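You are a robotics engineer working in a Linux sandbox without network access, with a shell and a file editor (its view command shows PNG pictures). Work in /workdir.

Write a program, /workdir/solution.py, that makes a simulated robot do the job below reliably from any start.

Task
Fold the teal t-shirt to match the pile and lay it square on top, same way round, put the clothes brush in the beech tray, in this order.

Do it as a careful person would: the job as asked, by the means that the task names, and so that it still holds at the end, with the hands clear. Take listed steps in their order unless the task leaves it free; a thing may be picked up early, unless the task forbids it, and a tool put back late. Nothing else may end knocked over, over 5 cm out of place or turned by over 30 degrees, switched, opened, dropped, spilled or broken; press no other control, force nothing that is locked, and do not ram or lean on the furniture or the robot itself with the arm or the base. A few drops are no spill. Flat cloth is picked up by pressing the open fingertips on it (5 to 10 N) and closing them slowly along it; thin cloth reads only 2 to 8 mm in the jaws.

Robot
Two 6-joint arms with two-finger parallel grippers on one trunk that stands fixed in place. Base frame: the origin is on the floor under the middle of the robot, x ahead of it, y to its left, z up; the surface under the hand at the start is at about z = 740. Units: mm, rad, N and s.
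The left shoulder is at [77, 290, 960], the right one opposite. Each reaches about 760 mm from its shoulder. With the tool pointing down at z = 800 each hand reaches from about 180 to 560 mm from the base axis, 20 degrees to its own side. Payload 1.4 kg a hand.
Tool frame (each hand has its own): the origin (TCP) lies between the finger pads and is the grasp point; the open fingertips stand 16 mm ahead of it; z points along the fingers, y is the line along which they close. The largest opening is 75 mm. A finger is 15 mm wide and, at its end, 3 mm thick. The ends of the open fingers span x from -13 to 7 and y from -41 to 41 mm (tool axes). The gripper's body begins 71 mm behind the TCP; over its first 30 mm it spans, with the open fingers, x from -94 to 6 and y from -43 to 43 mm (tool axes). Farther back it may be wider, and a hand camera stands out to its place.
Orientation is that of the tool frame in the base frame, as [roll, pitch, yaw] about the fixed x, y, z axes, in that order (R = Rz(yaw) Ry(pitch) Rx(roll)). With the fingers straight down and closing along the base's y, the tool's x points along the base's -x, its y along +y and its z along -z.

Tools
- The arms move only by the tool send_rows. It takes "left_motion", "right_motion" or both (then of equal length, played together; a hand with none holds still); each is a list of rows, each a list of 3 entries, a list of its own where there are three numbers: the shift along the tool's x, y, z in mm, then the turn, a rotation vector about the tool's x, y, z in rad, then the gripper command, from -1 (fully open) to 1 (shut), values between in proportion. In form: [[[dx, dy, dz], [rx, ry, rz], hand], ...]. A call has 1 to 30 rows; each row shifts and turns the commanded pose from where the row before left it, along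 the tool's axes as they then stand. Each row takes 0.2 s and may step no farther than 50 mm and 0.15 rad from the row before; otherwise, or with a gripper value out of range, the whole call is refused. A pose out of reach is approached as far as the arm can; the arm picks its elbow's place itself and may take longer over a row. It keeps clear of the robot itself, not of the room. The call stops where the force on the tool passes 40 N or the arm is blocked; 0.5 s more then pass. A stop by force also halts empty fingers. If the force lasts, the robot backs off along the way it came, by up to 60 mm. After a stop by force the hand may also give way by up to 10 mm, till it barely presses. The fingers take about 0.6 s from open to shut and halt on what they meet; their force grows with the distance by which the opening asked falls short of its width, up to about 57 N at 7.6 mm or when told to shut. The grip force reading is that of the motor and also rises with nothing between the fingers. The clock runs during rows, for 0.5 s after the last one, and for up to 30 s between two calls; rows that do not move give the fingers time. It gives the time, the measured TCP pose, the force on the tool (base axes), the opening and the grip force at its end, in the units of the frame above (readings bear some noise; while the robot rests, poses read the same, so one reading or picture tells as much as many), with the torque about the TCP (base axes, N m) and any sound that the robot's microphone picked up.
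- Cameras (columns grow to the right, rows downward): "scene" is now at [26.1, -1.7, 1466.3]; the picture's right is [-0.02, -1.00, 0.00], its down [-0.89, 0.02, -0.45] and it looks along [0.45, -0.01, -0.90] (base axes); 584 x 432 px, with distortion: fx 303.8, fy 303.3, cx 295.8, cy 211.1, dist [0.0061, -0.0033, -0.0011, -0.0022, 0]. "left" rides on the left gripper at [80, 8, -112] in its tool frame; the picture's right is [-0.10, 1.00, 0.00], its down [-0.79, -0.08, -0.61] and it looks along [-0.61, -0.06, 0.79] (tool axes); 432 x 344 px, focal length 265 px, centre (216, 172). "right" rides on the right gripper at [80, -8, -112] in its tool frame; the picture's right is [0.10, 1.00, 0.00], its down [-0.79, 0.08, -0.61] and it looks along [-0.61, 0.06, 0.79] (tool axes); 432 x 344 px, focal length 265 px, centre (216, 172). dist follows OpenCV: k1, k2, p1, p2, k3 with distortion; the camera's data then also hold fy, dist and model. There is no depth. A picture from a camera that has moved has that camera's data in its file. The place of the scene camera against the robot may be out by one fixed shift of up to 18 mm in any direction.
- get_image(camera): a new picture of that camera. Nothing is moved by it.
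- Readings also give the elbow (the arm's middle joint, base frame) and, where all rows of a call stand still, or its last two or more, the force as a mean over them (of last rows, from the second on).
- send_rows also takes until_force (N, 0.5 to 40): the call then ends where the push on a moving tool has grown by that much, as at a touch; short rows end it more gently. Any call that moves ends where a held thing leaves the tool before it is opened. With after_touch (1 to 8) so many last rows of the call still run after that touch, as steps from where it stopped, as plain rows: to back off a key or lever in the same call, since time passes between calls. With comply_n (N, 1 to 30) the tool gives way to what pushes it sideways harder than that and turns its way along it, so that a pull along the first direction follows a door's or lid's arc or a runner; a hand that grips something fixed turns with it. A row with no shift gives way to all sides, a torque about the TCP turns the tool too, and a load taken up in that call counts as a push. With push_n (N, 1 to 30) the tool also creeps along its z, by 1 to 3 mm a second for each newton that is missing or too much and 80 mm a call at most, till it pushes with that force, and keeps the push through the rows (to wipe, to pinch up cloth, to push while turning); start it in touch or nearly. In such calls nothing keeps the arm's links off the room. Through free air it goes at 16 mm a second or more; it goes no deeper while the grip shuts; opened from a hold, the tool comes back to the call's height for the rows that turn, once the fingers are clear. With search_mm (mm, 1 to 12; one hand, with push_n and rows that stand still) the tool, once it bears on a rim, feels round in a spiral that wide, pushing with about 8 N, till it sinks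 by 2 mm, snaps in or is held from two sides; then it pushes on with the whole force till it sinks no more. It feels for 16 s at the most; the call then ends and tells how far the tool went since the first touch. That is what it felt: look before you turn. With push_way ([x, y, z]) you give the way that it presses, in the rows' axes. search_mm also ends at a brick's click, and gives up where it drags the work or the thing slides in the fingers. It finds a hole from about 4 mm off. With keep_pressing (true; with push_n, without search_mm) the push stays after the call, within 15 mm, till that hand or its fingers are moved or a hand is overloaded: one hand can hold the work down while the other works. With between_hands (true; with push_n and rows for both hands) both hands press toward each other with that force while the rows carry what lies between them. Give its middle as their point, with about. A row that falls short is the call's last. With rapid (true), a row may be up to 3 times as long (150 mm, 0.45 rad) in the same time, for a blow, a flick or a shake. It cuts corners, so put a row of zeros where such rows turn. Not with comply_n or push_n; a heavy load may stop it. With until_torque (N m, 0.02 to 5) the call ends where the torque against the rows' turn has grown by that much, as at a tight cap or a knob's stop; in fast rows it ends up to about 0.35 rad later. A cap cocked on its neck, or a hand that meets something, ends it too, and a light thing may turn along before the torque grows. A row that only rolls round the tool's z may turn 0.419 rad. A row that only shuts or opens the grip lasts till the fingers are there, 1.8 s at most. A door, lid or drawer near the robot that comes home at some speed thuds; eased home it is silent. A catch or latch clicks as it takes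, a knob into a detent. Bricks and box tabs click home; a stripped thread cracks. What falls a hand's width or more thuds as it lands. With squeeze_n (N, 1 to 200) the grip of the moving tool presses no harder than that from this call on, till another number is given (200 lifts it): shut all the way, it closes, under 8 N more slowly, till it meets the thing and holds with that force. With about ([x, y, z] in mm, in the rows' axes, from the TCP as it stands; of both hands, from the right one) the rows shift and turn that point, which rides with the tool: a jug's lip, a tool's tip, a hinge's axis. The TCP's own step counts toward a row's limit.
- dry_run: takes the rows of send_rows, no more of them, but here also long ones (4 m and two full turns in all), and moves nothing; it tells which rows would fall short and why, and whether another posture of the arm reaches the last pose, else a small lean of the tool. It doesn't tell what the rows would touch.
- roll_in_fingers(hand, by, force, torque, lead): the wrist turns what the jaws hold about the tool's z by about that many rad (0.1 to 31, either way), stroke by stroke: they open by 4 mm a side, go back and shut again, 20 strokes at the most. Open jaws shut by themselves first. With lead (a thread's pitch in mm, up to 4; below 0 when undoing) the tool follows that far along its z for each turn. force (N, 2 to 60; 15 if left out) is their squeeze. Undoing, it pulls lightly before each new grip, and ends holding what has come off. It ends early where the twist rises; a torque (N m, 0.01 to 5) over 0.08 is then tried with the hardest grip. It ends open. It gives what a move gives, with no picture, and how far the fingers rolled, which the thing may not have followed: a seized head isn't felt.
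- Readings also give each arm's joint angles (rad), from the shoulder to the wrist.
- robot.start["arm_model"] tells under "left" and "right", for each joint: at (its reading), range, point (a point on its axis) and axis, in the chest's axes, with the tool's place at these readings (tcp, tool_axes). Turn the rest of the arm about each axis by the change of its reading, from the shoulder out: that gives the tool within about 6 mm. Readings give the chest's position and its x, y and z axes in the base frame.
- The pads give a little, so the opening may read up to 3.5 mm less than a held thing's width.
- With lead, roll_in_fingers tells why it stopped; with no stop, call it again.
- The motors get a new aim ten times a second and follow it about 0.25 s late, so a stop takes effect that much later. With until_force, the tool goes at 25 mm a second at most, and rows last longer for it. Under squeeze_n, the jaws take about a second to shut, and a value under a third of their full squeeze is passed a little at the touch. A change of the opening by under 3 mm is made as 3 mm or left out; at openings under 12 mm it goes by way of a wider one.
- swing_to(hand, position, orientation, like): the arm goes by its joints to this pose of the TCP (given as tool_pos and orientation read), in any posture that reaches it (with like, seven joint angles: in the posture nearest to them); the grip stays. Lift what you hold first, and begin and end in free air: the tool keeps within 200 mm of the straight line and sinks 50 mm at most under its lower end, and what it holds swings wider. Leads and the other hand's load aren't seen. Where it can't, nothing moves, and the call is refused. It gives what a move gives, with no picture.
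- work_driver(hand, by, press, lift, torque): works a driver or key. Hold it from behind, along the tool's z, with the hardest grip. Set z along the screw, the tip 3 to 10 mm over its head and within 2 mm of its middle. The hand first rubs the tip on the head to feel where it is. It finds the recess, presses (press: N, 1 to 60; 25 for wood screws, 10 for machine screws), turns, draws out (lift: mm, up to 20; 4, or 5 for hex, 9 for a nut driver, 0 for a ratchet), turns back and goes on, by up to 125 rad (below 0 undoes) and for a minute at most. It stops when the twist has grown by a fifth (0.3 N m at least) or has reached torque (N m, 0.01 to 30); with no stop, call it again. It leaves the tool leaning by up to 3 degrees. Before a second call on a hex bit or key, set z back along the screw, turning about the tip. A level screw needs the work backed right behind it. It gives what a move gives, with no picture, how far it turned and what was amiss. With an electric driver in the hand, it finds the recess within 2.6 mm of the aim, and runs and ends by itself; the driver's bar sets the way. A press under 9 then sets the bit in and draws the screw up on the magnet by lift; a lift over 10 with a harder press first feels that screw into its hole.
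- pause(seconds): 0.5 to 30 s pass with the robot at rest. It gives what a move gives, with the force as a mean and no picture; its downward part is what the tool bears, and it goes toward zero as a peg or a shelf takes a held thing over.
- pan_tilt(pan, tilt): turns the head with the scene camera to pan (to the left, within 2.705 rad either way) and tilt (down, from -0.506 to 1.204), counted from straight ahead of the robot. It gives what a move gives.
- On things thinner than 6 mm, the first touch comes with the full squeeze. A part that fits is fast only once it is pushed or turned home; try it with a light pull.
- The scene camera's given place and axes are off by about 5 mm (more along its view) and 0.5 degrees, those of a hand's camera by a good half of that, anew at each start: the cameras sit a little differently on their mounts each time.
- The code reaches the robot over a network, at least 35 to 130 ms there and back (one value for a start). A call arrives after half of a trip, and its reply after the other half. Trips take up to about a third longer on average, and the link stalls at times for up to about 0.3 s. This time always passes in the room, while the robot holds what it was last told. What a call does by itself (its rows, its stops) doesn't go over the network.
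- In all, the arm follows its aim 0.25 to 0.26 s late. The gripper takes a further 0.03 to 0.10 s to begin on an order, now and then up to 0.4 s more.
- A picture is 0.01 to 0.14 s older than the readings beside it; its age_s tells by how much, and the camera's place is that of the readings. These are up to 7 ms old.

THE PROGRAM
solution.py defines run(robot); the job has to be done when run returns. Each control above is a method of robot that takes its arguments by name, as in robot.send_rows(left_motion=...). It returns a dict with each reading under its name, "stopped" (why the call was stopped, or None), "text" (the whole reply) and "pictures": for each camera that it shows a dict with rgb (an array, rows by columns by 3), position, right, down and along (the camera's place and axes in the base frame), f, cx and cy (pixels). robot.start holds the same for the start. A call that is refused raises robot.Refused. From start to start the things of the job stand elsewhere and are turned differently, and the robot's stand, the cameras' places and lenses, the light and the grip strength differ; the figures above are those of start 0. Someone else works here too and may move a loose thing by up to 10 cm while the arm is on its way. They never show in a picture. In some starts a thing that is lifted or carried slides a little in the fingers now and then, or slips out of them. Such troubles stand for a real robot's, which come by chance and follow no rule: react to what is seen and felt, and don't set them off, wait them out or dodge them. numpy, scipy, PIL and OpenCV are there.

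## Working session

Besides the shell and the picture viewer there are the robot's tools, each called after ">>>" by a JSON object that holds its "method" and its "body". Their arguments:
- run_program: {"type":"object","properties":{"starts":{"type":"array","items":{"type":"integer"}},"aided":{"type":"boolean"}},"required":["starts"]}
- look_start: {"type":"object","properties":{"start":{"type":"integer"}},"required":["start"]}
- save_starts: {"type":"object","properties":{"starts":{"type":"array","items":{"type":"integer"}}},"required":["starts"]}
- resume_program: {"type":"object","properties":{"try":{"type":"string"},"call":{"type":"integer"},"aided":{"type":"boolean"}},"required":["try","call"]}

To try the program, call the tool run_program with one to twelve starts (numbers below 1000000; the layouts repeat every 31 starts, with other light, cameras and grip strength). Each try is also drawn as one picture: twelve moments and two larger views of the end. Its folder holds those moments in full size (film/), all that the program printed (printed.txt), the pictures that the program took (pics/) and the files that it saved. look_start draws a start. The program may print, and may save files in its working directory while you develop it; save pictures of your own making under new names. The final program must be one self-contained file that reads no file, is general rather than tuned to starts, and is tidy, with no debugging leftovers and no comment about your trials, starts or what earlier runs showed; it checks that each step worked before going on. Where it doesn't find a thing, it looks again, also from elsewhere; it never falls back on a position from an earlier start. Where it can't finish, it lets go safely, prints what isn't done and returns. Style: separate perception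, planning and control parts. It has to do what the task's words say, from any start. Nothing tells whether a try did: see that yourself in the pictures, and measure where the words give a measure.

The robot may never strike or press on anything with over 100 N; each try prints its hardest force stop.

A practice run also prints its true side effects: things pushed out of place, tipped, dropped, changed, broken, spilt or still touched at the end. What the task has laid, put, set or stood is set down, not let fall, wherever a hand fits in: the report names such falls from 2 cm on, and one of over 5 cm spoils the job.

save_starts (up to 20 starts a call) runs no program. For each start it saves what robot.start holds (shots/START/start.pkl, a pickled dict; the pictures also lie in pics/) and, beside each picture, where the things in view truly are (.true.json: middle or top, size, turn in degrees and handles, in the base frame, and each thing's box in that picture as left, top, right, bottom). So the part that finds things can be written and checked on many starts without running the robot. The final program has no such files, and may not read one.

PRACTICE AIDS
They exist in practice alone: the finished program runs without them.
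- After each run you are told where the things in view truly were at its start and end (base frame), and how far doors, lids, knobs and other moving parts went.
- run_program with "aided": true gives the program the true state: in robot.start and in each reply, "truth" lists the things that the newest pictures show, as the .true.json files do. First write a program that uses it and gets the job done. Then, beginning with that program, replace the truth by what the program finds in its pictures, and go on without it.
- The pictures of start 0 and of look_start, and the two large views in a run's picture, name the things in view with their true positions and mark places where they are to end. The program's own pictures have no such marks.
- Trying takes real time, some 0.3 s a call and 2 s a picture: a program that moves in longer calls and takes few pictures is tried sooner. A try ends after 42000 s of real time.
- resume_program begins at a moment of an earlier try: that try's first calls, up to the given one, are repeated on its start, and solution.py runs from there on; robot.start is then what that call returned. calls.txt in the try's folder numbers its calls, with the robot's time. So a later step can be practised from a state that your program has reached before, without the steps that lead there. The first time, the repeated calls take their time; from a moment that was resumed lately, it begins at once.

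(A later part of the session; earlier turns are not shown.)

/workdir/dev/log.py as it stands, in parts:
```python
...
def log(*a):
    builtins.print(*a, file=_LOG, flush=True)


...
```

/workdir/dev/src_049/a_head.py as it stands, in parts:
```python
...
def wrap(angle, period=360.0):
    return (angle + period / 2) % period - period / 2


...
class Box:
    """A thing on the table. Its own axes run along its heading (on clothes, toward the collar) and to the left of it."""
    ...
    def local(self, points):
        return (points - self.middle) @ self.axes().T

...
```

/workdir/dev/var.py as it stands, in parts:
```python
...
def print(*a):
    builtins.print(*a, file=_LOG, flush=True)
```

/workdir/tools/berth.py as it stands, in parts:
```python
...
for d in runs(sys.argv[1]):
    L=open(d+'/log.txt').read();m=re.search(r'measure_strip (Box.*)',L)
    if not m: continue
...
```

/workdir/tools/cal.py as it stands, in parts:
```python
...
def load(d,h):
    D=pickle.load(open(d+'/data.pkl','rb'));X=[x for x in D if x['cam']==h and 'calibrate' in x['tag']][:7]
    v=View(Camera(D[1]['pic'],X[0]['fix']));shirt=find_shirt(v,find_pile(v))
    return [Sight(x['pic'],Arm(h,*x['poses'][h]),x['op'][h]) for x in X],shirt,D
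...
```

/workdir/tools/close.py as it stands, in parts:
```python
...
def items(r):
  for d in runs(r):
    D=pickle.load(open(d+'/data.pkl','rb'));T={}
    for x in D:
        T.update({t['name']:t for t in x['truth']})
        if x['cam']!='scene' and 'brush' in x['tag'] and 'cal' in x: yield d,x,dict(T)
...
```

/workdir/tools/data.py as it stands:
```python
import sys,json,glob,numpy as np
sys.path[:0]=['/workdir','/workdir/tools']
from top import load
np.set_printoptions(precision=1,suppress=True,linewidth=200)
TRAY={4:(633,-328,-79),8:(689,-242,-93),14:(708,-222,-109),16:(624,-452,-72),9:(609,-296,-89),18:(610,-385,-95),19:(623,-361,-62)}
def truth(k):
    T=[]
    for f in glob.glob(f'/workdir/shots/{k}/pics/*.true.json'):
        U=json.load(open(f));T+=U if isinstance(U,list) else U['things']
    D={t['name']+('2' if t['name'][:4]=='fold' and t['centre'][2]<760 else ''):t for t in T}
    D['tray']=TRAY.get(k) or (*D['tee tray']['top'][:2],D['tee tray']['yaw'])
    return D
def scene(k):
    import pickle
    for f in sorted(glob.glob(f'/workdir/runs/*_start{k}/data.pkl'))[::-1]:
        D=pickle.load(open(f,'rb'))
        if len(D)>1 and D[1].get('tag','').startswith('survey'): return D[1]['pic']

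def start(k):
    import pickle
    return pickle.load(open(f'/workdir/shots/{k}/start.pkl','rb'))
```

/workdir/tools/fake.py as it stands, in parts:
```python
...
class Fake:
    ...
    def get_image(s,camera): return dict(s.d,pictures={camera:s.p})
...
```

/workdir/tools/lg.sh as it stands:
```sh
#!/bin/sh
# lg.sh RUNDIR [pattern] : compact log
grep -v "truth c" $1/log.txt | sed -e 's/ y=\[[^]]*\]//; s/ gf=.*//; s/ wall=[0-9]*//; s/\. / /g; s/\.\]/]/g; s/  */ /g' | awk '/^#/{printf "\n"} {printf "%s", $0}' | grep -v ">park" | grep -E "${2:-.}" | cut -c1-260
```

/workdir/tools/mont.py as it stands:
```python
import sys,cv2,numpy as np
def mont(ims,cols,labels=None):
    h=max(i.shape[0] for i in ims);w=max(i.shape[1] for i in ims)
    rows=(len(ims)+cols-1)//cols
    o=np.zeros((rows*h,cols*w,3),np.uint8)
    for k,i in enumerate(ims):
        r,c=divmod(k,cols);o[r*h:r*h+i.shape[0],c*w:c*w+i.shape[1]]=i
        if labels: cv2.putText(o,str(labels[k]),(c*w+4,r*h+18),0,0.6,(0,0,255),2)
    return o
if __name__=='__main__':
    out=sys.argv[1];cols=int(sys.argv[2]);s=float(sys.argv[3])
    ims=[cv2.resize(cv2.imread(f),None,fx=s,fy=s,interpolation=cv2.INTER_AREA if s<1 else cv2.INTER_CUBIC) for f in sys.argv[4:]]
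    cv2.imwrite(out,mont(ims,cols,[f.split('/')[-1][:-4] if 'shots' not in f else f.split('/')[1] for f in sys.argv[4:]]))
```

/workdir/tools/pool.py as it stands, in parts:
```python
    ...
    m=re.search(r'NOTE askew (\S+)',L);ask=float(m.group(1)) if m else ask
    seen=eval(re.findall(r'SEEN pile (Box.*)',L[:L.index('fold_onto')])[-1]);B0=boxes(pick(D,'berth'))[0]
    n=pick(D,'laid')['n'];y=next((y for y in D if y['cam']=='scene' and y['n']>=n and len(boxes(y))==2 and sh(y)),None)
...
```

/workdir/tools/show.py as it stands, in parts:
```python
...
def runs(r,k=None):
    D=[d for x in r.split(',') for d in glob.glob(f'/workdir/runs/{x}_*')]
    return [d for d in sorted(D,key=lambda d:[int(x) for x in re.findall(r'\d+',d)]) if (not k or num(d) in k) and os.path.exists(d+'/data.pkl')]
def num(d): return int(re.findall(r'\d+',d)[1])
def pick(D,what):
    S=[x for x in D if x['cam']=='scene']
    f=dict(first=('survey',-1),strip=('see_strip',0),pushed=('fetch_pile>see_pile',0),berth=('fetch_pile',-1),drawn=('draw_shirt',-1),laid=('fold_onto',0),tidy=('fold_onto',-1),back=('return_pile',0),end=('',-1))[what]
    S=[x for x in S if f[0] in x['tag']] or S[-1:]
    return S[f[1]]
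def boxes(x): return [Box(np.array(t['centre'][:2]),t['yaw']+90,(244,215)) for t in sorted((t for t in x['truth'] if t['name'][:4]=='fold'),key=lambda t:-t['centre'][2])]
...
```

```bash
cd /workdir && cat tools/res.py dev/state.py; cat dev/log.py | head -90; grep -n "" runs/053_start221/log.txt | sed -n '/fold_onto/,+0p' | head; sh tools/lg.sh runs/053_start221 | tail -70 | head -45; cat dev/e30.py tools/flipseq.py
```

```text
"""res.py RUN what starts... : writes dev/state.py (calibration, fix, pile, home, tray by time) and prints the call to resume at"""
import sys;sys.path.insert(0,'/workdir/tools')
from show import *
S={}
for d in runs(sys.argv[1],[int(k) for k in sys.argv[3:]]):
    D=pickle.load(open(d+'/data.pkl','rb'));x=pick(D,sys.argv[2]);i=[y is x for y in D].index(True)
    n,t=[l.split()[:2] for l in open(d+'/calls.txt') if 'get_image' in l][i]
    B=lambda x:(boxes(x)[0].middle.tolist(),boxes(x)[0].heading)
    S[float(t)]=dict(cal={h:[v.tolist() for v in c] for h,c in x['cal'].items()},fix=x['fix'].tolist(),pile=B(x),home=B(D[1]))
    print(d,'call',n,t)
open('/workdir/dev/state.py','w').write('\n\nSTATE = '+repr(S)+'''


def resumed(robot):
    s = STATE[min(STATE, key=lambda t: abs(t - robot.start["time_s"]))]
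    job = Job(robot)
    for h in HANDS:
        c = job.hands.calibration[h]
        c.mount, c.sizes = map(np.array, s["cal"][h])
        job.hands.aim[h] = job.hands.pose(h)
    job.eyes.pan, job.eyes.fix = 0.0, np.array(s["fix"])
    job.pile, job.home = (Box(np.array(s[k][0]), s[k][1], PILE.size) for k in ("pile", "home"))
    job.site = Box(np.array([430.0, 180.0]), STRIP_HEADING, STRIP_SIZE)
    job.clutter = np.empty((0, 2))
    job.tray = job.eyes.find("tray", find_tray)
    return job
''')


STATE = {204.1: {'cal': {'left': [[-2.8357445774713406, 1.108106502689655, -0.11198244388818264, -0.0005826142743420269, -0.0013187317646039282, -0.0005620376176893403], [-0.16944137128872638, 0.1420921722816456, 0.11711580191770467, 0.3309251075699269, -0.002796257748802355, -0.8139601520049783, -0.17206352910523395, 0.025696764914940537, -0.2824319449182243, -0.620407230084463, 0.4752565660361715, -0.14168268682280552, 0.2678286784569767, 0.3036122208727275, -0.6906782973467773, 1.0230156812473008, 0.4009112849725612, 0.09589409189441316, -0.11248658779370656, 0.053121299333867944]], 'right': [[-1.1662686534806748, 0.22236441113503566, -0.612614244595357, -6.056339752022074e-07, -0.0013986358004595904, -7.37913201723517e-05], [0.2240523568170477, 0.09886821724131328, 0.266212402537664, -0.44285159777529287, 0.4731398072884598, 0.10075768769740101, -0.22524537794364377, 0.08085138670806219, -0.006022820103064811, -0.26831296611656014, 0.2051693722920956, 0.0170583198285361, 0.08854160118377664, 0.11948592376351969, -0.2853492605422331, -0.04382545536276779, 0.27055050174750006, 0.2671167699324254, -0.37107257325566545, -0.9575134696724289]]}, 'fix': [-12.697109873289945, 4.643609688247115, 3.4833138209655825, -0.0003774106317843369, -0.0018807558256387301, 0.001538055096944233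], 'pile': ([361.0, -181.0], 79.0), 'home': ([411.0, -302.0], -1.0)}, 193.8: {'cal': {'left': [[-3.0975656444019326, 1.1379428174942592, 0.23791716385785566, -0.0013976485546197447, -0.0008724211020338932, -3.483812431199739e-05], [0.8585074344491066, -0.5848350004063902, 0.22311730116113995, -0.6022928991208121, 0.7950132486824377, -0.026489916082719483, 0.3449335421588982, 0.5688591277659407, 0.20442138405262145, -0.6753539422360346, -0.12429651999172818, -0.12191423883525648, -0.423801576349048, 0.005684817319618018, -0.16011695195418926, -0.5707366313458723, 0.062485633866632105, -0.27082590910799337, -0.31259049848087916, 0.12362677863790907]], 'right': [[-1.6459115741818526, -1.954648407064769, -0.504509569784629, 0.0024642842212156037, -0.001600412627625774, 0.000589274299769039], [0.11763060730602305, 0.4006016623196826, -0.305896744239917, 1.5473493340726066, -0.6783082084306221, 0.4151431783106684, -0.5548150671289963, -0.336781730583116, -0.623176736279426, -0.8452742213743697, 0.06906092526806266, -0.35266719632042987, 0.1251191223358871, 0.25621558563913616, -0.4230226550512476, 2.173484403169825, -0.7868997616831804, -0.38327383984974706, -0.38907608895883683, -1.027678680405475]]}, 'fix': [17.613382629143818, 0.6311021862764212, -8.37935588786257, 0.008100308614313122, -0.002775110848184349, 0.0017887088213957441], 'pile': ([359.0, -182.0], 79.0), 'home': ([359.0, -341.0], 0.0)}, 200.9: {'cal': {'left': [[-1.8627553600640578, 0.11131761118683452, 1.2683982528199451, 0.00022125103648038962, -0.001318740973352797, -0.0003726283818042551], [0.0846273747614707, 0.0977798421803973, 0.046804802919853124, 0.4059387276523849, 0.015460158214696615, -0.8023552041549818, 0.031679583379554226, 0.23617402310830127, 0.01773005411182966, -0.39304008581481753, 0.41482616151505936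, -0.13427785875856224, 0.15183776381966754, 0.24970598339940903, -0.5569283654848524, 1.0076087371996911, 0.46113662730555033, 0.025286195772683102, -0.11377203140675816, 0.00022458744388980322]], 'right': [[-2.0086904783406205, -1.4401477031044037, 2.693572120827982, 0.0019325477842324712, -0.00218733823498504, 0.0006004645483318185], [0.08771671050794612, 0.1093024518101354, 0.16331654063646653, -0.40042602953324596, 0.4507411946808311, 0.15788415511077314, -0.22975884132542265, 0.17921646023801585, 0.05831489928655144, -0.23987196891003576, 0.17824898022300464, -0.09190217646184347, 0.05367356772232279, 0.14680618914903287, -0.24421304045234277, -0.2547611022526094, 0.5019131943525372, 0.20267016867024698, -0.6316430250197146, -0.9535011997226985]]}, 'fix': [-5.232821264591446, -13.722137546445046, 2.987655868088899, -0.007592597990362419, 0.0030038272401187224, -0.005568569496597498], 'pile': ([359.0, -183.0], 79.0), 'home': ([411.0, -302.0], -1.0)}}


def resumed(robot):
    s = STATE[min(STATE, key=lambda t: abs(t - robot.start["time_s"]))]
    job = Job(robot)
    for h in HANDS:
        c = job.hands.calibration[h]
        c.mount, c.sizes = map(np.array, s["cal"][h])
        job.hands.aim[h] = job.hands.pose(h)
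    job.eyes.pan, job.eyes.fix = 0.0, np.array(s["fix"])
    job.pile, job.home = (Box(np.array(s[k][0]), s[k][1], PILE.size) for k in ("pile", "home"))
    job.site = Box(np.array([430.0, 180.0]), STRIP_HEADING, STRIP_SIZE)
    job.clutter = np.empty((0, 2))
    job.tray = job.eyes.find("tray", find_tray)
    return job


import time, builtins, os, pickle, traceback
_LOG = open("log.txt", "w") if os.getcwd() != "/workdir" else None
_T0 = time.time()
_N = [0]
DATA = []


def log(*a):
    builtins.print(*a, file=_LOG, flush=True)


def _where():
    return ">".join(f.name for f in traceback.extract_stack() if f.name in dir(Job) + ["park", "pinch", "let_go", "calibrate", "slide", "set_down", "feel_table", "lower"] and f.name not in ("work", "__init__"))


def _b(b):
    return f"Box(np.array([{b.middle[0]:.0f}., {b.middle[1]:.0f}]), {b.heading:.1f}, ({b.size[0]:.0f}, {b.size[1]:.0f}))" if isinstance(b, Box) else type(b).__name__


def _send(self, poses, old=Hands.send, **k):
    ok = old(self, poses, **k)
    _N[0] += 1
    L = self.reply
    log(f"#{_N[0]} {_where()} t={L['time_s']} wall={time.time()-_T0:.0f}", L['stopped'] or "")
    for h in poses[0]:
        p, R = self.pose(h)
        log(f"    {h[0]} tip={p.round()} err={np.round(p-self.aim[h][0])} rot={np.degrees(norm(rotvec_of(R @ self.aim[h][1].T))):.0f} z={R[:,2].round(2)} y={R[:,1].round(2)} F={np.round(L[h+'_ft_force'])} op={L[h+'_opening']} gf={L[h+'_grasp_force']:.0f}")
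    extra = [l for l in L["text"].split("\n") if not l.startswith(("time_s", "left_", "right_", "left joints", "right joints", "chest", "head", "stops so far"))]
    if extra and _LOG:
        log("   TEXT", extra)
    return ok


def _leg(self, start, stop, old=Hands.leg):
    out = old(self, start, stop)
    self.strain = max(Arm(h, at(self.aim[h][0], max(self.aim[h][0][2], stop.floor)), self.aim[h][1]).strain(stop.floor).max() for h in stop.tips)
    off = {h: round(np.degrees(norm(rotvec_of(stop.axes[h].T @ self.aim[h][1])))) for h in stop.axes if h in stop.tips and stop.floor == 745 and stop.tips[h][2] < 755}
    if self.strain > 0.03 or max(off.values(), default=0) > 6:
        log("   !! strain", _where(), round(self.strain, 2), off, {h: np.round(p).tolist() for h, p in stop.tips.items()})
    return out


def _picture(self, camera):
    r = self.robot.get_image(camera=camera)
    _N[0] += 1
    T = r.get("truth", [])
    T = T if isinstance(T, list) else T.get("things", [])
    log(f"#{_N[0]} pic {camera} {_where()}")
    for t in T if camera == "scene" else []:
        if t["name"].startswith("folded") or t["name"] == "clothes brush":
            log("   truth", t["name"][:7], t["centre"], t["yaw"] + 90)
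    DATA.append(dict(n=_N[0], cam=camera, tag=_where(), truth=T, fix=self.fix, pic=r["pictures"][camera], poses={h: self.hands.reading(h) for h in HANDS}, op={h: self.hands.opening(h) for h in HANDS}, cal={h: (c.mount, c.sizes) for h, c in self.hands.calibration.items()}))
    if _LOG:
        pickle.dump(DATA, open("data.pkl", "wb"))
    return r["pictures"][camera]


def _find(self, name, finder, fresh=True, old=Eyes.find):
    out = old(self, name, finder, fresh)
    log("   SEEN", name, _b(out))
    return out


def _spy(name):
    old = globals()[name]

    def new(*a, **k):
        out = old(*a, **k)
        log("   NOTE", name, _b(out) if isinstance(out, Box) or out is None else np.round(out).tolist())
        return out
    globals()[name] = new


for _n in ("plan_strip", "plan_brush_rest", "measure_strip", "plan_arcs", "find_brush", "follow_tray"):
    _spy(_n)
Hands.send, Hands.leg, Eyes.picture, Eyes.find = _send, _leg, _picture, _find


def _learn(self, *a, old=Calibration.learn):
    ok = old(self, *a)
    p = a[0][-1].arm
    log("   NOTE cal", self.hand, np.round(self.true_pose(p.tip, p.axes)[0] - p.tip), np.round(np.degrees((self.sizes @ p.flaws())[3:])), np.round(self.mount[:3]), ok)
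    return ok


Calibration.learn = _learn
_EYES = []

190:#77 fold_onto_pile>take_cloth>pinch t=152.0 wall=609 
193:#78 fold_onto_pile>take_cloth>pinch t=156.9 wall=698 
197:#79 pic left fold_onto_pile>take_cloth
199:#80 pic right fold_onto_pile>take_cloth
200:#81 fold_onto_pile>carry_cloth t=159.2 wall=742 
203:#82 fold_onto_pile>carry_cloth t=167.5 wall=894 
206:#83 fold_onto_pile>carry_cloth t=173.9 wall=1026 
209:#84 fold_onto_pile>carry_cloth t=180.2 wall=1159 
212:#85 fold_onto_pile>carry_cloth t=184.9 wall=1213 
215:#86 fold_onto_pile>see_pile>park t=188.9 wall=1215 
#58 fetch_pile>push_pile t=114.0  r tip=[ 409 -487 751] err=[-2 -0 0] rot=0 z=[-0 -0.24 -0.97] F=[-1 -0 2] op=74.9
#59 fetch_pile>push_pile>feel_table t=115.4  r tip=[ 408 -487 743] err=[-2 -1 5] rot=0 z=[-0 -0.24 -0.97] F=[-0 0 5] op=74.9
#60 fetch_pile>push_pile t=117.3  r tip=[ 404 -452 742] err=[-6 5 -3] rot=1 z=[-0.02 0.05 -1 ] F=[ 2 -3 -2] op=74.9
#61 fetch_pile>push_pile t=118.7  r tip=[ 426 -392 747] err=[-4 7 1] rot=1 z=[-0.05 0.18 -0.98] F=[-3 -0 1] op=74.9
#62 fetch_pile>push_pile t=120.0  r tip=[ 434 -331 746] err=[-3 5 1] rot=1 z=[-0.08 0.17 -0.98] F=[-2 0 1] op=74.9
#63 fetch_pile>push_pile t=121.4  r tip=[ 422 -269 742] err=[-8 6 -2] rot=2 z=[-0.13 0.15 -0.98] F=[ 5 -1 -1] op=74.9
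#64 fetch_pile>push_pile t=122.8  r tip=[ 440 -285 749] err=[2 1 4] rot=1 z=[-0.09 0.14 -0.99] F=[-1 0 0] op=74.9
#65 fetch_pile>push_pile t=124.4  r tip=[ 451 -305 861] err=[-3 2 1] rot=0 z=[-0.11 0.14 -0.98] F=[-1 0 -2] op=74.9
#67 pic scene fetch_pile>push_pile>see_pile truth folded [313.0, -212.0, 771.0] 36.0 truth folded [309.0, -212.0, 750.0] 33.0 SEEN pile Box(np.array([312., -212]), 34.9, (234, 204))
#68 fetch_pile t=133.3  l tip=[346 -67 754] err=[-3 2 -0] rot=1 z=[-0.1 -0.52 -0.85] F=[-3 2 1] op=54.9 r tip=[ 271 -361 755] err=[-4 1 -2] rot=0 z=[ 0.02 0.17 -0.99] F=[-0 0 2] op=57.0
#69 fetch_pile>feel_table t=134.9  l tip=[347 -69 746] err=[-2 -1 8] rot=0 z=[-0.09 -0.52 -0.85] F=[0 1 4] op=54.9 r tip=[ 272 -361 740] err=[-3 0 2] rot=0 z=[ 0.03 0.17 -0.99] F=[-2 -1 9] op=56.7
#70 fetch_pile t=136.7  l tip=[346 -80 749] err=[0 5 1] rot=1 z=[-0.09 -0.51 -0.85] F=[-2 5 1] op=54.9 r tip=[ 274 -349 743] err=[-4 -4 -1] rot=1 z=[ 0.02 0.15 -0.99] F=[ 1 -4 -1] op=57.0
#71 fetch_pile t=138.1  l tip=[328 -66 747] err=[3 2 1] rot=1 z=[ 0.06 -0.53 -0.85] F=[ 3 0 -1] op=54.9 r tip=[ 321 -338 741] err=[-7 -1 -3] rot=2 z=[-0.03 0.15 -0.99] F=[-3 -2 1] op=57.0
#72 fetch_pile t=139.5  l tip=[308 -58 747] err=[3 3 0] rot=1 z=[ 0.19 -0.49 -0.85] F=[ 2 1 -2] op=54.9 r tip=[ 369 -321 741] err=[-7 -1 -4] rot=1 z=[-0.08 0.15 -0.99] F=[-2 -3 -0] op=57.0
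#73 fetch_pile t=140.9  l tip=[291 -55 747] err=[3 3 1] rot=1 z=[ 0.32 -0.43 -0.85] F=[ 1 2 -1] op=54.9 r tip=[ 418 -291 744] err=[-6 -1 -2] rot=1 z=[-0.11 0.13 -0.98] F=[-3 -3 1] op=57.0
#74 fetch_pile t=143.8  l tip=[273 -38 862] err=[-1 0 3] rot=0 z=[ 0.27 -0.4 -0.88] F=[-0 -1 -2] op=54.9 r tip=[ 435 -311 862] err=[-2 -1 -0] rot=1 z=[-0.09 0.13 -0.99] F=[-1 1 -2] op=57.0
#76 pic scene fetch_pile>see_pile truth folded [357.0, -177.0, 771.0] 79.0 truth folded [363.0, -171.0, 750.0] 77.0 SEEN pile Box(np.array([357., -175]), 78.3, (234, 204)) SEEN t-shirt ndarray NOTE measure_strip Box(np.array([439., 187]), 77.2, (479, 198))
#77 fold_onto_pile>take_cloth>pinch t=152.0  l tip=[363 205 770] err=[-4 2 -0] rot=2 z=[ 0.65 -0.2 -0.73] F=[-1 1 3] op=43.0 r tip=[519 170 771] err=[-2 -0 1] rot=6 z=[ 0.65 0.26 -0.72] F=[-2 -1 1] op=42.0
#78 fold_onto_pile>take_cloth>pinch t=156.9  l tip=[365 204 744] err=[-4 2 -3] rot=2 z=[ 0.65 -0.2 -0.73] F=[ 1 -0 -2] op=6.3 r tip=[524 180 752] err=[ 2 10 5] rot=7 z=[ 0.65 0.29 -0.7 ] F=[2 2 5] op=4.9 PINCH left [362 204] 6.3
#79 pic left fold_onto_pile>take_cloth PINCH right [516 169] 4.9
#80 pic right fold_onto_pile>take_cloth
#81 fold_onto_pile>carry_cloth t=159.2  l tip=[363 207 768] err=[0 1 3] rot=6 z=[ 0.65 -0.25 -0.72] F=[ 1 -1 -2] op=6.3 r tip=[518 172 758] err=[-6 3 -7] rot=6 z=[ 0.66 0.26 -0.7 ] F=[-3 -4 0] op=4.9
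#82 fold_onto_pile>carry_cloth t=167.5  l tip=[301 -89 907] err=[ 37 174 107] rot=41 z=[ 0.54 -0.33 -0.77] F=[-0 3 -0] op=5.9 r tip=[ 454 -128 899] err=[ 29 172 99] rot=5 z=[ 0.63 0.28 -0.72] F=[ 0 1 -1] op=4.5
#83 fold_onto_pile>carry_cloth t=173.9  l tip=[ 280 -196 897] err=[16 68 97] rot=48 z=[ 0.59 -0.08 -0.8 ] F=[ 0 -5 2] op=5.9 r tip=[ 435 -229 895] err=[ 9 71 95] rot=19 z=[ 0.45 0.21 -0.87] F=[-2 1 1] op=4.5
#84 fold_onto_pile>carry_cloth t=180.2  l tip=[ 266 -263 808] err=[2 0 8] rot=3 z=[-0.08 -0.58 -0.81] F=[-2 4 0] op=5.6 r tip=[ 423 -296 804] err=[-3 4 4] rot=2 z=[ 0.68 0.35 -0.65] F=[-1 1 3] op=3.1
#85 fold_onto_pile>carry_cloth t=184.9  l tip=[ 247 -240 882] err=[-1 -0 9] rot=6 z=[ 0.38 -0.3 -0.87] F=[-2 8 -2] op=32.2 r tip=[ 448 -283 877] err=[-1 3 4] rot=3 z=[ 0.55 0.29 -0.78] F=[-0 -0 -1] op=31.8
#87 pic scene fold_onto_pile>see_pile truth folded [340.0, -213.0, 771.0] 72.0 truth folded [363.0, -171.0, 750.0] 77.0 SEEN pile Box(np.array([354., -189]), 76.8, (234, 204))
#88 return_pile t=194.3  l tip=[249 -70 749] err=[-4 4 -3] rot=1 z=[ 0.04 -0.6 -0.8 ] F=[-1 1 1] op=0.0 r tip=[ 460 -281 752] err=[-5 1 -4] rot=1 z=[-0.22 0.04 -0.98] F=[ 3 -0 -1] op=0.0
#89 return_pile>feel_table t=195.9  l tip=[250 -72 745] err=[-3 2 7] rot=1 z=[ 0.04 -0.61 -0.79] F=[-3 5 9] op=0.0 r tip=[ 463 -281 739] err=[-2 1 1] rot=0 z=[-0.2 0.04 -0.98] F=[-3 0 5] op=0.0
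#90 return_pile t=197.3  l tip=[269 -79 747] err=[-1 -1 3] rot=0 z=[ 0.04 -0.62 -0.79] F=[-3 2 2] op=0.0 r tip=[ 441 -277 741] err=[-8 1 -1] rot=1 z=[-0.23 0.05 -0.97] F=[ 4 -1 -2] op=0.0
#91 return_pile t=198.7  l tip=[304 -62 747] err=[ 6 -1 4] rot=1 z=[ 0.07 -0.62 -0.78] F=[-3 3 1] op=0.0 r tip=[ 402 -305 741] err=[-8 2 -1] rot=1 z=[-0.21 0.1 -0.97] F=[ 4 -1 -2] op=0.0
#92 return_pile t=200.1  l tip=[340 -57 747] err=[ 6 -3 5] rot=2 z=[ 0.07 -0.62 -0.78] F=[-2 2 1] op=0.0 r tip=[ 357 -318 742] err=[-9 4 -0] rot=1 z=[-0.17 0.15 -0.97] F=[ 3 -1 -2] op=0.0
#93 return_pile t=201.6  l tip=[380 -60 746] err=[ 5 -5 6] rot=2 z=[ 0.06 -0.63 -0.77] F=[-4 3 1] op=0.0 r tip=[ 315 -314 743] err=[-9 7 1] rot=2 z=[-0.11 0.2 -0.97] F=[ 3 -0 -2] op=0.0
#94 return_pile t=203.2  l tip=[422 -82 745] err=[ 0 -7 5] rot=1 z=[ 0.06 -0.63 -0.78] F=[-1 1 0] op=0.0 r tip=[ 271 -297 743] err=[-5 5 2] rot=1 z=[-0.02 0.22 -0.98] F=[ 2 -2 -2] op=0.0
#95 return_pile t=205.4  l tip=[419 -48 856] err=[-2 3 -2] rot=1 z=[ 0.04 -0.6 -0.8 ] F=[-1 -0 -2] op=0.0 r tip=[ 275 -323 863] err=[-3 3 2] rot=0 z=[-0.01 0.21 -0.98] F=[ 0 0 -2] op=0.0
#97 pic scene return_pile>see_pile truth folded [317.0, -185.0, 771.0] -7.0 truth folded [361.0, -194.0, 750.0] -2.0 SEEN pile Box(np.array([329., -193]), -5.3, (234, 204)) NOTE plan_arcs [[-77.0, 14.0], [-77.0, -4.0]]
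#98 return_pile>push_pile t=214.8  r tip=[304 -43 751] err=[-3 1 0] rot=0 z=[-0.02 -0.31 -0.95] F=[0 0 1] op=74.9
#99 return_pile>push_pile>feel_table t=216.2  r tip=[303 -43 743] err=[-3 1 5] rot=0 z=[-0.02 -0.31 -0.95] F=[-0 0 4] op=74.9
#100 return_pile>push_pile t=218.0  r tip=[296 -82 745] err=[-7 -8 0] rot=2 z=[-0.05 -0.33 -0.94] F=[ 2 3 -0] op=74.9
#101 return_pile>push_pile t=219.2  r tip=[ 283 -118 746] err=[-6 -8 1] rot=2 z=[-0.01 -0.33 -0.94] F=[-1 0 -0] op=74.9
#102 return_pile>push_pile t=220.6  r tip=[ 273 -168 745] err=[-5 -8 0] rot=2 z=[ 0.04 -0.33 -0.94] F=[-1 2 -0] op=74.9
#103 return_pile>push_pile t=221.9  r tip=[ 276 -143 747] err=[1 4 2] rot=1 z=[ 0.07 -0.3 -0.95] F=[ 0 -2 1] op=74.9
#104 return_pile>push_pile t=224.2  r tip=[ 319 -162 744] err=[-4 -9 1] rot=2 z=[ 0.04 -0.34 -0.94] F=[0 2 1] op=74.9
#105 return_pile>push_pile t=225.3  r tip=[ 326 -193 745] err=[-6 -7 1] rot=2 z=[ 0.03 -0.33 -0.94] F=[ 1 5 -1] op=74.9
#106 return_pile>push_pile t=226.7  r tip=[ 335 -234 744] err=[-6 -5 1] rot=1 z=[ 0.02 -0.32 -0.95] F=[-0 3 -0] op=74.9


def run(robot):
    job = resumed(robot)
    shirt, strip = job.see_strip(fresh=False)
    job.see_pile(job.pile, strip=strip, fresh=False)
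    axes = job.take_cloth(lambda deeper: middle_pinches(strip, shirt, deeper), 42, BOTH_LAYERS, top=TABLE_Z + 4, clear=26)
    parts, off = flip_course({h: job.hands.tip(h) for h in HANDS}, axes, {h: job.hands.opening(h) for h in HANDS}, strip, job.pile)
    job.hands.move(*parts[0])
    for stops in [parts[1][:14]] + in_groups(parts[1][14:], 2):
        job.hands.move(*stops)
        job.eyes.picture("scene")
    job.hands.move(*off)
    job.eyes.look()
import sys;sys.path.insert(0,'/workdir/tools')
from rep import *
ims=[];lab=[]
for d in runs(sys.argv[1]):
    D=pickle.load(open(d+'/data.pkl','rb'));S=[x for x in D if x['cam']=='scene'];B=boxes(S[0])
    print(re.findall(r'PINCH (\w+) .* ([\d.]+)\n',open(d+'/log.txt').read()))
    for x in S[1:]:
        c=Camera(x['pic'],x['fix']).pixels(np.array([380.,0,760])).astype(int)
        im=x['pic']['rgb'][c[1]-90:c[1]+70,c[0]-130:c[0]+140,::-1]
        ims.append(cv2.resize((255*(im/255)**.6).astype('u1'),None,fx=1.5,fy=1.5,interpolation=cv2.INTER_CUBIC));lab.append(rel(boxes(x)[:1],B))
cv2.imwrite('/workdir/v/a.png',mont(ims,4,lab))
```

```bash
cd /workdir && sed -n 76,90p runs/053_start221/calls.txt | cut -c1-80; cat > solution.py <<'E'
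def run(robot):
    r = robot.get_image(camera="scene")
    T = r.get("truth", [])
    T = T if isinstance(T, list) else T.get("things", [])
    for t in T:
        if "shirt" in t["name"]:
            print({k: v for k, v in t.items() if k != "box"})
    robot.get_image(camera="left")
    robot.get_image(camera="right")
E
```

```text
76 147.0 s send_rows
77 147.1 s get_image
78 152.0 s send_rows
79 156.9 s send_rows
80 157.0 s get_image
81 157.1 s get_image
82 159.2 s send_rows
83 167.5 s send_rows
84 173.9 s send_rows
85 180.2 s send_rows
86 184.9 s send_rows
87 188.9 s send_rows
88 189.0 s get_image
89 194.3 s send_rows
90 195.9 s send_rows
```

>>> {"method": "resume_program", "body": {"try": "053_start221", "call": 84, "aided": true}}

```text
start 221: the program ran to its end; ended at 174 s after 3 calls; force stops 0; side effects: tee pile was pushed out of place; cat tee is still touched; picture: runs/054_start221/film.png
truly, at the start (base frame, mm): teal t-shirt middle [450.0, 96.0, 747.0], its own corners (two of the hem, then the upper outer ends) [[286.0, 257.0, 742.0], [268.0, -27.0, 742.0], [484.0, -143.0, 742.0], [562.0, 321.0, 742.0]], the middle of its top edge [639.0, 68.0, 746.0], 67% lying open; clothes brush middle [423.0, 406.0, 756.0], turned -74.0 degrees; tee tray top [633.0, -328.0, 745.0], turned -79.0 degrees; folded teal t-shirt middle [359.0, -341.0, 771.0], turned -90.0 degrees; folded teal t-shirt middle [356.0, -338.0, 750.0], turned -92.0 degrees; beech tray middle [633.0, -328.0, 752.0], turned -79.0 degrees
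truly, at the end (base frame, mm): teal t-shirt middle [370.0, -146.0, 817.0], its own corners (two of the hem, then the upper outer ends) [[379.0, -56.0, 771.0], [443.0, -78.0, 768.0], [337.0, -85.0, 790.0], [430.0, -115.0, 794.0]], the middle of its top edge [398.0, -46.0, 749.0], 23% lying open; clothes brush middle [285.0, 540.0, 756.0], turned -13.0 degrees; tee tray top [633.0, -328.0, 745.0], turned -79.0 degrees; folded teal t-shirt middle [340.0, -213.0, 771.0], turned -18.0 degrees; beech tray middle [633.0, -328.0, 752.0], turned -79.0 degrees
{'name': 'teal t-shirt', 'centre': [370.0, -146.0, 817.0], 'corners': [[429.0, -246.0, 872.0], [498.0, -77.0, 756.0], [294.0, -17.0, 767.0], [250.0, -197.0, 884.0]], 'top_z': 902.0, 'own_corners': [[379.0, -56.0, 771.0], [443.0, -78.0, 768.0], [337.0, -85.0, 790.0], [430.0, -115.0, 794.0]], 'lies_open': 0.23, 'neck': [398.0, -46.0, 749.0]}
{'name': 'folded teal t-shirt', 'centre': [340.0, -213.0, 771.0], 'size': [215.0, 244.0, 21.0], 'yaw': -18.0, 'tilt': 0, 'foot_top_z': [761.0, 781.0]}
{'name': 'folded teal t-shirt', 'centre': [363.0, -171.0, 750.0], 'size': [215.0, 244.0, 21.0], 'yaw': -13.0, 'tilt': 0, 'foot_top_z': [738.0, 762.0]}
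```

View /workdir/runs/054_start221/film.png

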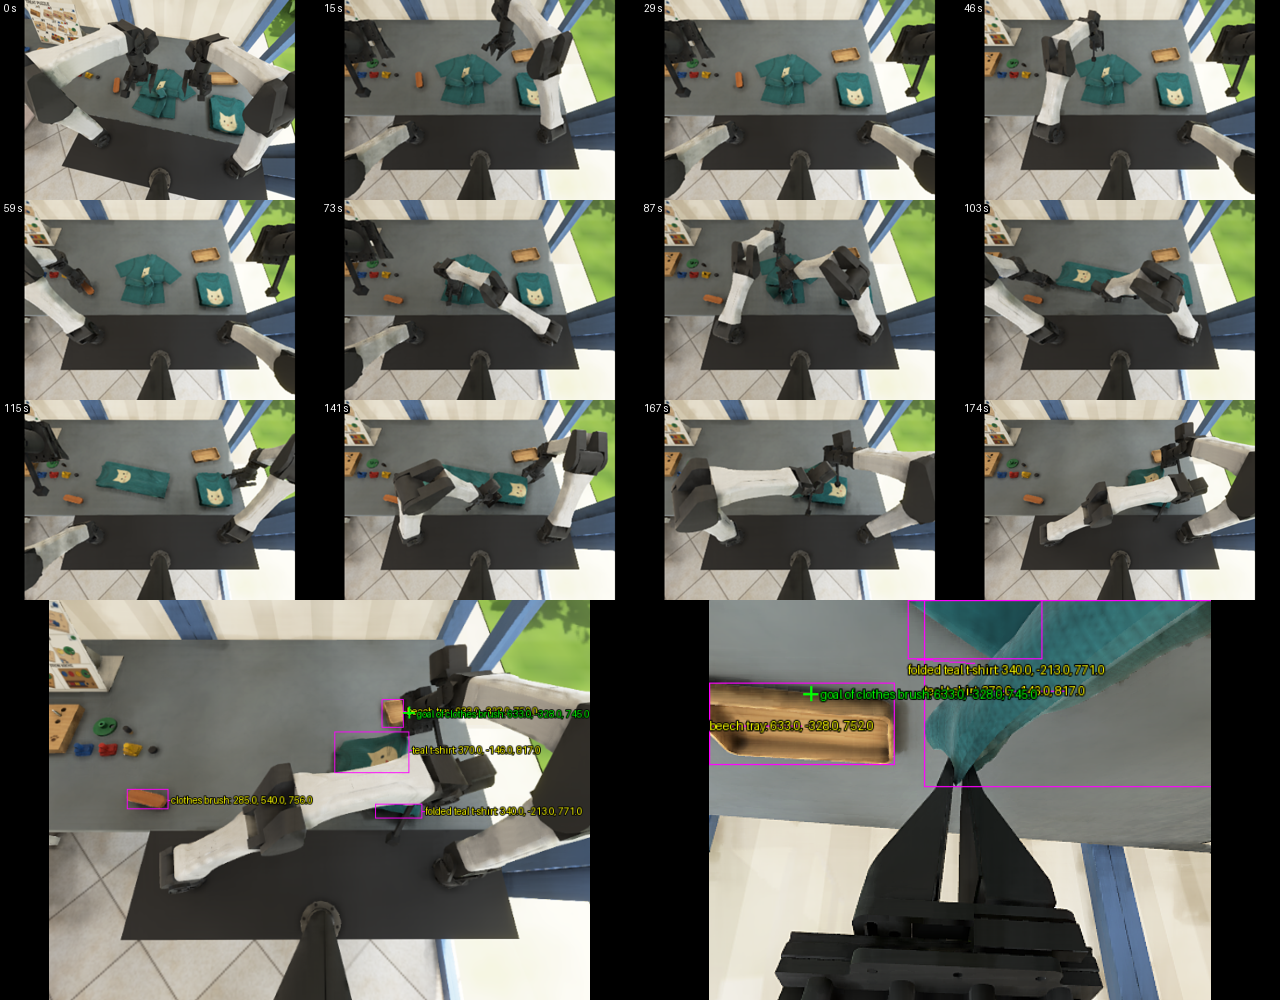

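```bash
cd /workdir; ls runs/054_start221 runs/054_start221/*/; ls runs/053_start221/film
```

```text
runs/054_start221:
calls.txt
film
film.png
pics
printed.txt
solution.py

runs/054_start221/film/:
00_0s.png
01_15s.png
02_29s.png
03_46s.png
04_59s.png
05_73s.png
06_87s.png
07_103s.png
08_115s.png
09_141s.png
10_167s.png
11_174s.png

runs/054_start221/pics/:
108_scene.json
108_scene.png
109_left.json
109_left.png
110_right.json
110_right.png
00_0s.png
01_18s.png
02_38s.png
03_55s.png
04_77s.png
05_103s.png
06_123s.png
07_144s.png
08_180s.png
09_221s.png
10_247s.png
11_280s.png
```

```bash
cd /workdir && python3 - <<'E'
import cv2,numpy as np
a=[cv2.imread(f'runs/054_start221/pics/{n}.png') for n in('109_left','110_right')]
cv2.imwrite('v/a.png',cv2.resize(np.hstack(a),None,fx=1.5,fy=1.5))
E
cat src/c_kin.py
```

```text
# ---------------------------------------------------------------------------------------------
# Planning: the arms' geometry
# ---------------------------------------------------------------------------------------------

FINGERTIP = np.array([-3.0, 0.0, 16.0])
WRIST = np.array([-44.0, 0.0, -166.3])
UPPER_ARM, FOREARM, WRIST_LINK, SHOULDER_Z = 264.0, 252.2, 74.0, 960.0
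JOINT_GIVE = np.array([1.0, 1.0, 0.6, 5.0, 4.6, 4.6]) / 80e3  # rad per N mm
JOINT_LAG = np.array([3.5, 12.0, 7.0, 5.0]) / 1000  # rad by which friction holds the first four joints back
JOINT_SAG = np.array([0.0, 3.0, -3.0, 2.0]) / 1000
# Spheres round a hand, in tool axes (x, y, z, radius): camera, body, wrist.
HAND_HULL = np.array([[90, 0, -125, 24], [0, 40, -77, 7], [0, -40, -77, 7], [-92, 41, -78, 8], [-92, -41, -78, 8],
                      [-72, 0, -92, 24], [35, 0, -115, 16], [-44, 0, -125, 36], [-44, 0, -178, 40]], float)


def arm_base(hand):
    return np.array([60.0, 300.0 * SIDE[hand]])


def tool_axes(yaw=0.0, lean=0.0, toward=None):
    """Fingers down, closing square to the heading yaw, their tips leaning toward a heading (yaw if left out)."""
    upright = turn(UP * math.radians(yaw)) @ np.diag([-1.0, 1.0, -1.0])
    hinge = at(way((yaw if toward is None else toward) - 90), 0)
    return turn(hinge * math.radians(lean)) @ upright


class Arm:
    """An arm's posture for a given place of its fingertips and given tool axes (joint angles in rad)."""

    def __init__(self, hand, tip, axes):
        self.tip, self.axes = tip, axes
        self.tcp = tip - axes @ FINGERTIP
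        self.wrist = self.tcp + axes @ WRIST
        self.base = at(arm_base(hand), SHOULDER_Z)
        ahead = at(unit((self.wrist - self.base)[:2]), 0)
        self.hinge = np.array([-ahead[1], ahead[0], 0.0])
        pitch = math.atan2(axes[:, 2] @ ahead, axes[2, 2]) % (2 * math.pi)
        self.cuff = self.wrist - WRIST_LINK * (ahead * math.sin(pitch) + UP * math.cos(pitch))
        self.shoulder = self.base + 20.0 * ahead
        span = self.cuff - self.shoulder
        self.stretch = norm(span)
        bend = math.acos(min(1, max(-1, (self.stretch ** 2 - UPPER_ARM ** 2 - FOREARM ** 2) / (2 * UPPER_ARM * FOREARM))))
        self.lift = math.atan2(span @ ahead, span[2]) - math.atan2(FOREARM * math.sin(bend), UPPER_ARM + FOREARM * math.cos(bend))
        self.bend = bend + 0.24
        self.nod = pitch - self.lift - self.bend
        self.sway = math.asin(min(1, max(-1, axes[:, 2] @ self.hinge)))
        unrolled = ahead * math.cos(pitch) - UP * math.sin(pitch)
        self.roll = math.atan2(-unrolled @ axes[:, 1], unrolled @ axes[:, 0])
        self.elbow = self.shoulder + UPPER_ARM * (ahead * math.sin(self.lift) + UP * math.cos(self.lift))
        self.wrist_motor = self.wrist - 66.0 * unrolled
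        self.hull = self.tcp + HAND_HULL[:, :3] @ axes.T
        self.main_joints = np.array([math.atan2(ahead[1], ahead[0]), self.lift, self.bend, self.nod])

    def strain(self, floor=TABLE_Z):
        """By how much each joint limit, and the room to the floor and to the robot's plate, is overstepped."""
        joints = [(self.stretch - 510) / 150, self.lift - 2.0, self.bend - 2.85, abs(self.nod) - 1.48,
                  abs(self.sway) - 1.3, abs(self.roll) - 2.0]
        outside = (self.hull - PLATE_CORNER)[:, ::2]
        to_plate = np.linalg.norm(np.maximum(outside, 0), axis=1) + np.minimum(outside.max(1), 0)
        radii = HAND_HULL[:, 3]
        return np.maximum(np.concatenate([joints, (floor + 5 + radii - self.hull[:, 2]) / 120, (radii + 22 - to_plate) / 120]), 0)

    def spheres(self):
        links = [self.shoulder + t * (self.elbow - self.shoulder) for t in (0, 0.25, 0.5, 0.75)]
        links += [self.elbow + t * (self.cuff - self.elbow) for t in (0, 0.25, 0.5, 0.75, 1)]
        fingers = [self.tcp, self.tcp + self.axes @ np.array([-16.0, 0.0, -32.0])]
        radii = [52, 52, 52, 52, 66, 34, 34, 34, 53, 37, 16, 30]
        return np.vstack([self.hull, links, self.wrist_motor, fingers]), np.concatenate([HAND_HULL[:, 3], radii])

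    def gaps_to(self, other):
        (a, radii_a), (b, radii_b) = self.spheres(), other.spheres()
        return (np.linalg.norm(a[:, None] - b, axis=2) - radii_b).min(1) - radii_a

    def jacobian(self):
        """For each joint, the shift and the turn of the fingertips that it makes per rad."""
        pivots = np.array([self.base, self.shoulder, self.elbow, self.cuff, self.wrist, self.wrist])
        hinges = np.array([UP, self.hinge, self.hinge, self.hinge, unit(np.cross(self.hinge, self.wrist - self.cuff)), self.axes[:, 2]])
        return np.hstack([np.cross(hinges, self.tip - pivots), hinges])

    def flaws(self):
        """The shifts and turns of the fingertips that come from unread flaws of likely size: in the joints and in the arm's seat."""
        joints = self.jacobian()
        offsets = np.radians([1.2, 3, 3, 3.5, 2, 3.5])
        gains = 0.025 * np.array([*(self.main_joints - (0, 0.8, 1.6, 0.7)), self.sway, self.roll])
        sags = joints[:, 2] * (0, 0.7e-4, 1e-4, 1.5e-4, 0, 0)
        seat = np.block([[8 * np.eye(3), np.zeros((3, 3))], [0.008 * np.cross(np.eye(3), self.tip - self.base), 0.008 * np.eye(3)]])
        return np.vstack([offsets[:, None] * joints, gains[:, None] * joints, (sags[:, None] * joints)[1:4], seat[:5]])

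    def changed(self, shift_and_turn):
        return self.tip + shift_and_turn[:3], turn(shift_and_turn[3:]) @ self.axes

    def nudged(self, angles):
        """The pose that results when the first joints are turned on by small angles."""
        return self.changed(angles @ self.jacobian()[:len(angles)])

    def braced(self, force):
        """The pose to ask for so that the soft joints hold this one against a force on the fingertips."""
        return self.nudged(-JOINT_GIVE * (self.jacobian()[:, :3] @ force))


def settle(tips, wishes, free=None, floor=TABLE_Z, other=None, level=False):
    """The tool axes nearest to the wished ones that the arms can take up, and the strain that is left.

    Turning about the direction free costs less. other is the posture of an arm that holds still.
    With level, a hand's two fingertips stay at the same height.
    """
    hands = list(tips)
    tips = {h: at(tips[h], max(tips[h][2], floor)) for h in hands}
    weight = np.eye(3) if free is None else np.eye(3) - 0.6 * np.outer(free, free)

    def strains(turns):
        arms = [Arm(h, tips[h], turn(r) @ wishes[h]) for h, r in zip(hands, turns.reshape(-1, 3))]
        parts = [arm.strain(floor) for arm in arms]
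        parts += [[level * arm.axes[2, 1]] for arm in arms]
        arms += [other] if other else []
        if len(arms) == 2:
            parts.append(np.maximum(25 - arms[0].gaps_to(arms[1]), 0) / 200)
        return np.concatenate(parts)

    def costs(turns):
        return np.concatenate([(turns.reshape(-1, 3) @ weight).ravel(), 15 * strains(turns)])

    def lean_out(h):
        hinge = at(way(heading(tips[h][:2] - arm_base(h)) - 90), 0)
        return min((hinge * a for a in np.arange(-0.4, 1.9, 0.1)),
                   key=lambda r: math.hypot(norm(r), 15 * norm(Arm(h, tips[h], turn(r) @ wishes[h]).strain(floor))))

    turns = np.zeros(3 * len(hands))
    if np.abs(strains(turns)).max() > 0.01:
        first = np.concatenate([lean_out(h) for h in hands])
        turns = first + least_squares(lambda r: costs(first + r), turns, bounds=(-0.7, 0.7), x_scale=0.1, max_nfev=40, ftol=1e-3).x
    return {h: turn(r) @ wishes[h] for h, r in zip(hands, turns.reshape(-1, 3))}, np.abs(strains(turns)).max()


@dataclass
class Stop:
    """A point on the hands' way: fingertip places, wished tool axes and openings, each by hand.

    What is left out stays as it was. The way there is made in steps of at most pace mm, in rows rows at least.
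    loads are the forces (N) that the fingertips are to bear there.
    """
    tips: dict
    axes: dict = field(default_factory=dict)
    opening: float = None
    pace: float = 30.0
    rows: int = 1
    free: np.ndarray = None
    floor: float = TABLE_Z
    loads: dict = field(default_factory=dict)
```

View /workdir/v/a.png

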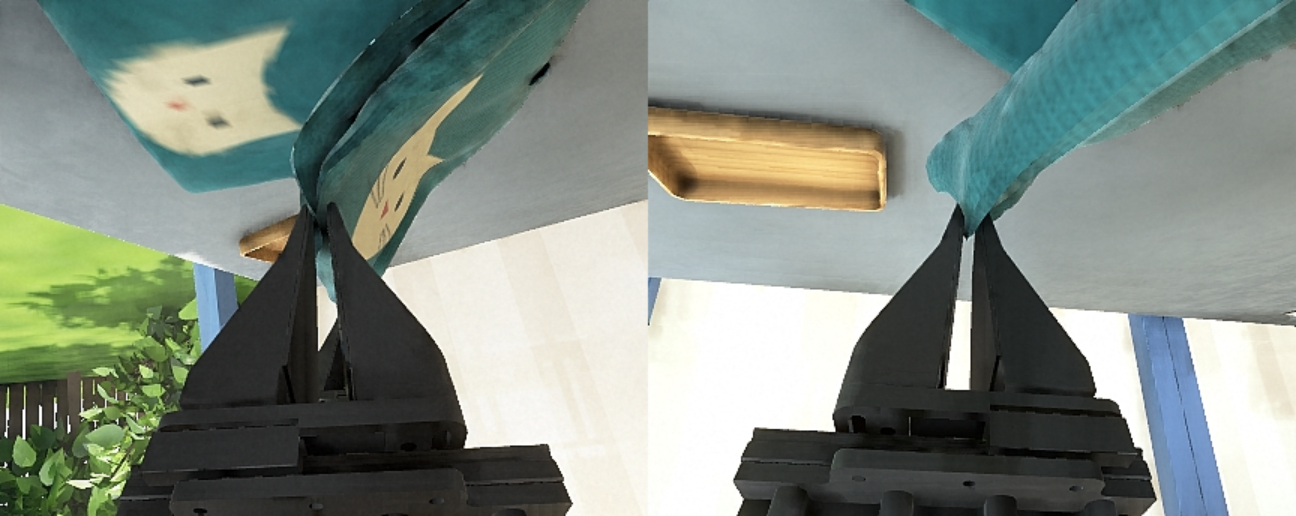

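```bash
cd /workdir && cat > tools/pool3.py <<'E'
import sys;sys.path.insert(0,'/workdir/tools')
from show import *
import solution
solution.log=lambda *a:None
sh=lambda x:next((t for t in x['truth'] if t['name'].startswith('teal')),None)
rows=[]
vec=lambda s:np.array(s.split(),float)
for d in runs(sys.argv[1]):
    r=int(d[14:17]);L=open(d+'/log.txt').read()
    D=pickle.load(open(d+'/data.pkl','rb'));xb=pick(D,'berth');B0=boxes(xb)[0];t0=sh(xb)
    pre=L[:L.index('fold_onto')];s=eval(re.findall(r'measure_strip (Box.*)',pre)[-1]);seen=eval(re.findall(r'SEEN pile (Box.*)',pre)[-1])
    C=re.findall(r'#\d+ (fold_onto\S+) .*\n    l tip=\[(.*?)\] err=\[(.*?)\].* op=(\S+) .*\n    r tip=\[(.*?)\] err=\[(.*?)\].* op=(\S+) ',L)
    P=[c for c in C if 'pinch' in c[0]];K=[c for c in C if 'carry' in c[0]]
    n=pick(D,'laid')['n'];y=next((y for y in D if y['cam']=='scene' and y['n']>=n and len(boxes(y))==2 and sh(y)),None)
    yl=pick(D,'laid');dr=B0.local(boxes(yl)[0].middle)[0] if len(boxes(yl))==2 else 0
    if t0 is None or len(K)<4 or sh(yl) is None or dr<-8: continue
    t=sh(yl);B=B0
    c=B.local(np.array(t['corners'])[:,:2]);c=[c[np.argmax(c@q)] for q in ((1,1),(1,-1),(-1,1),(-1,-1))]
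    lat=lambda t,k:B.local(np.array(t[k])[...,:2])
    sk=lambda c,b:(b.local(vec(c[1])[:2])-b.local(vec(c[4])[:2]))[0]
    dz=lambda c:vec(c[1])[2]-vec(c[4])[2]
    mid=lambda c,b:b.local((vec(c[1])[:2]+vec(c[4])[:2])/2)[1]
    o0,o1=lat(t0,'own_corners'),lat(t,'own_corners')
    rows.append(dict(run=r,k=num(d),neck=lat(t,'neck')[1],neck0=lat(t0,'neck')[1],hem=o1[:2,1].mean(),hem0=o0[:2,1].mean(),slv=o1[2:,1].mean(),slv0=o0[2:,1].mean(),hemsk=o1[0,0]-o1[1,0],
      hov=sk(P[0],s),psk=sk(P[1],s),pdz=dz(P[1]),sk1=sk(K[1],B),dz1=dz(K[1]),sk2=sk(K[2],B),dz2=dz(K[2]),ske=sk(K[-2],B),mid1=mid(K[1],B),mid2=mid(K[2],B),mide=mid(K[-2],B),midp=mid(P[1],s),
      l=float(K[0][3]),r=float(K[0][6]),Lt=c[0][1],Rt=-c[1][1],Lf=c[2][1],Rf=-c[3][1],fsk=c[2][0]-c[3][0],tsk=c[0][0]-c[1][0],cy=lat(t,'centre')[1],ns=s.local(np.array(t0['neck'][:2]))[1],sang=wrap(s.heading-B.heading)))
pickle.dump(rows,open('/workdir/dev/pool3.pkl','wb'))
E
python3 tools/pool3.py 047,048,049,053 && cat > tools/pool4.py <<'E'
import pickle,numpy as np
R=[r for r in pickle.load(open('/workdir/dev/pool3.pkl','rb')) if (r['run'],r['k'])!=(48,11)]
V={k:np.array([r[k] for r in R],float) for k in R[0]}
V['tc']=(V['Lt']-V['Rt'])/2;V['fc']=(V['Lf']-V['Rf'])/2;V['dh']=V['hem']-V['hem0'];V['d']=np.clip(V['l']-V['r'],-2,2)
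def reg(y,xs):
    X=np.column_stack([V[x]-V[x].mean() for x in xs]);b=np.linalg.lstsq(X,V[y]-V[y].mean(),rcond=None)[0];res=V[y]-V[y].mean()-X@b;se=np.sqrt(np.diag(np.linalg.inv(X.T@X))*res.var()*len(X)/(len(X)-len(xs)-1))
    print(y,'sd %.1f -> %.1f:'%(V[y].std(),res.std()),' '.join(f'{x} {a:.2f}±{s:.2f}' for x,a,s in zip(xs,b,se)))
if __name__=='__main__':
  print(len(R),' '.join(f'{k} {v.mean():.1f}±{v.std():.1f};' for k,v in list(V.items())[2:]))
  for y in('neck','tc','dh','cy'): print(y,' '.join(f'{k} {np.corrcoef(V[y],v)[0,1]:.2f}' for k,v in V.items() if abs(np.corrcoef(V[y],v)[0,1])>.25))
  for y in('neck','tc','dh','cy'): reg(y,['psk','sk1','dz1','l','r','ns','mid1','midp'])
E
python3 tools/pool4.py
```

```text
Traceback (most recent call last):
  File "/workdir/tools/pool3.py", line 8, in <module>
    for d in runs(sys.argv[1]):
             ~~~~^^^^^^^^^^^^^
  File "/workdir/tools/show.py", line 9, in runs
    return [d for d in sorted(D,key=lambda d:[int(x) for x in re.findall(r'\d+',d)]) if (not k or num(d) in k) and os.path.exists(d+'/data.pkl')]
                                                                                                                   ^^
NameError: name 'os' is not defined. Did you forget to import 'os'?
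python3.13: can't open file '/workdir/tools/pool4.py': [Errno 2] No such file or directory
```

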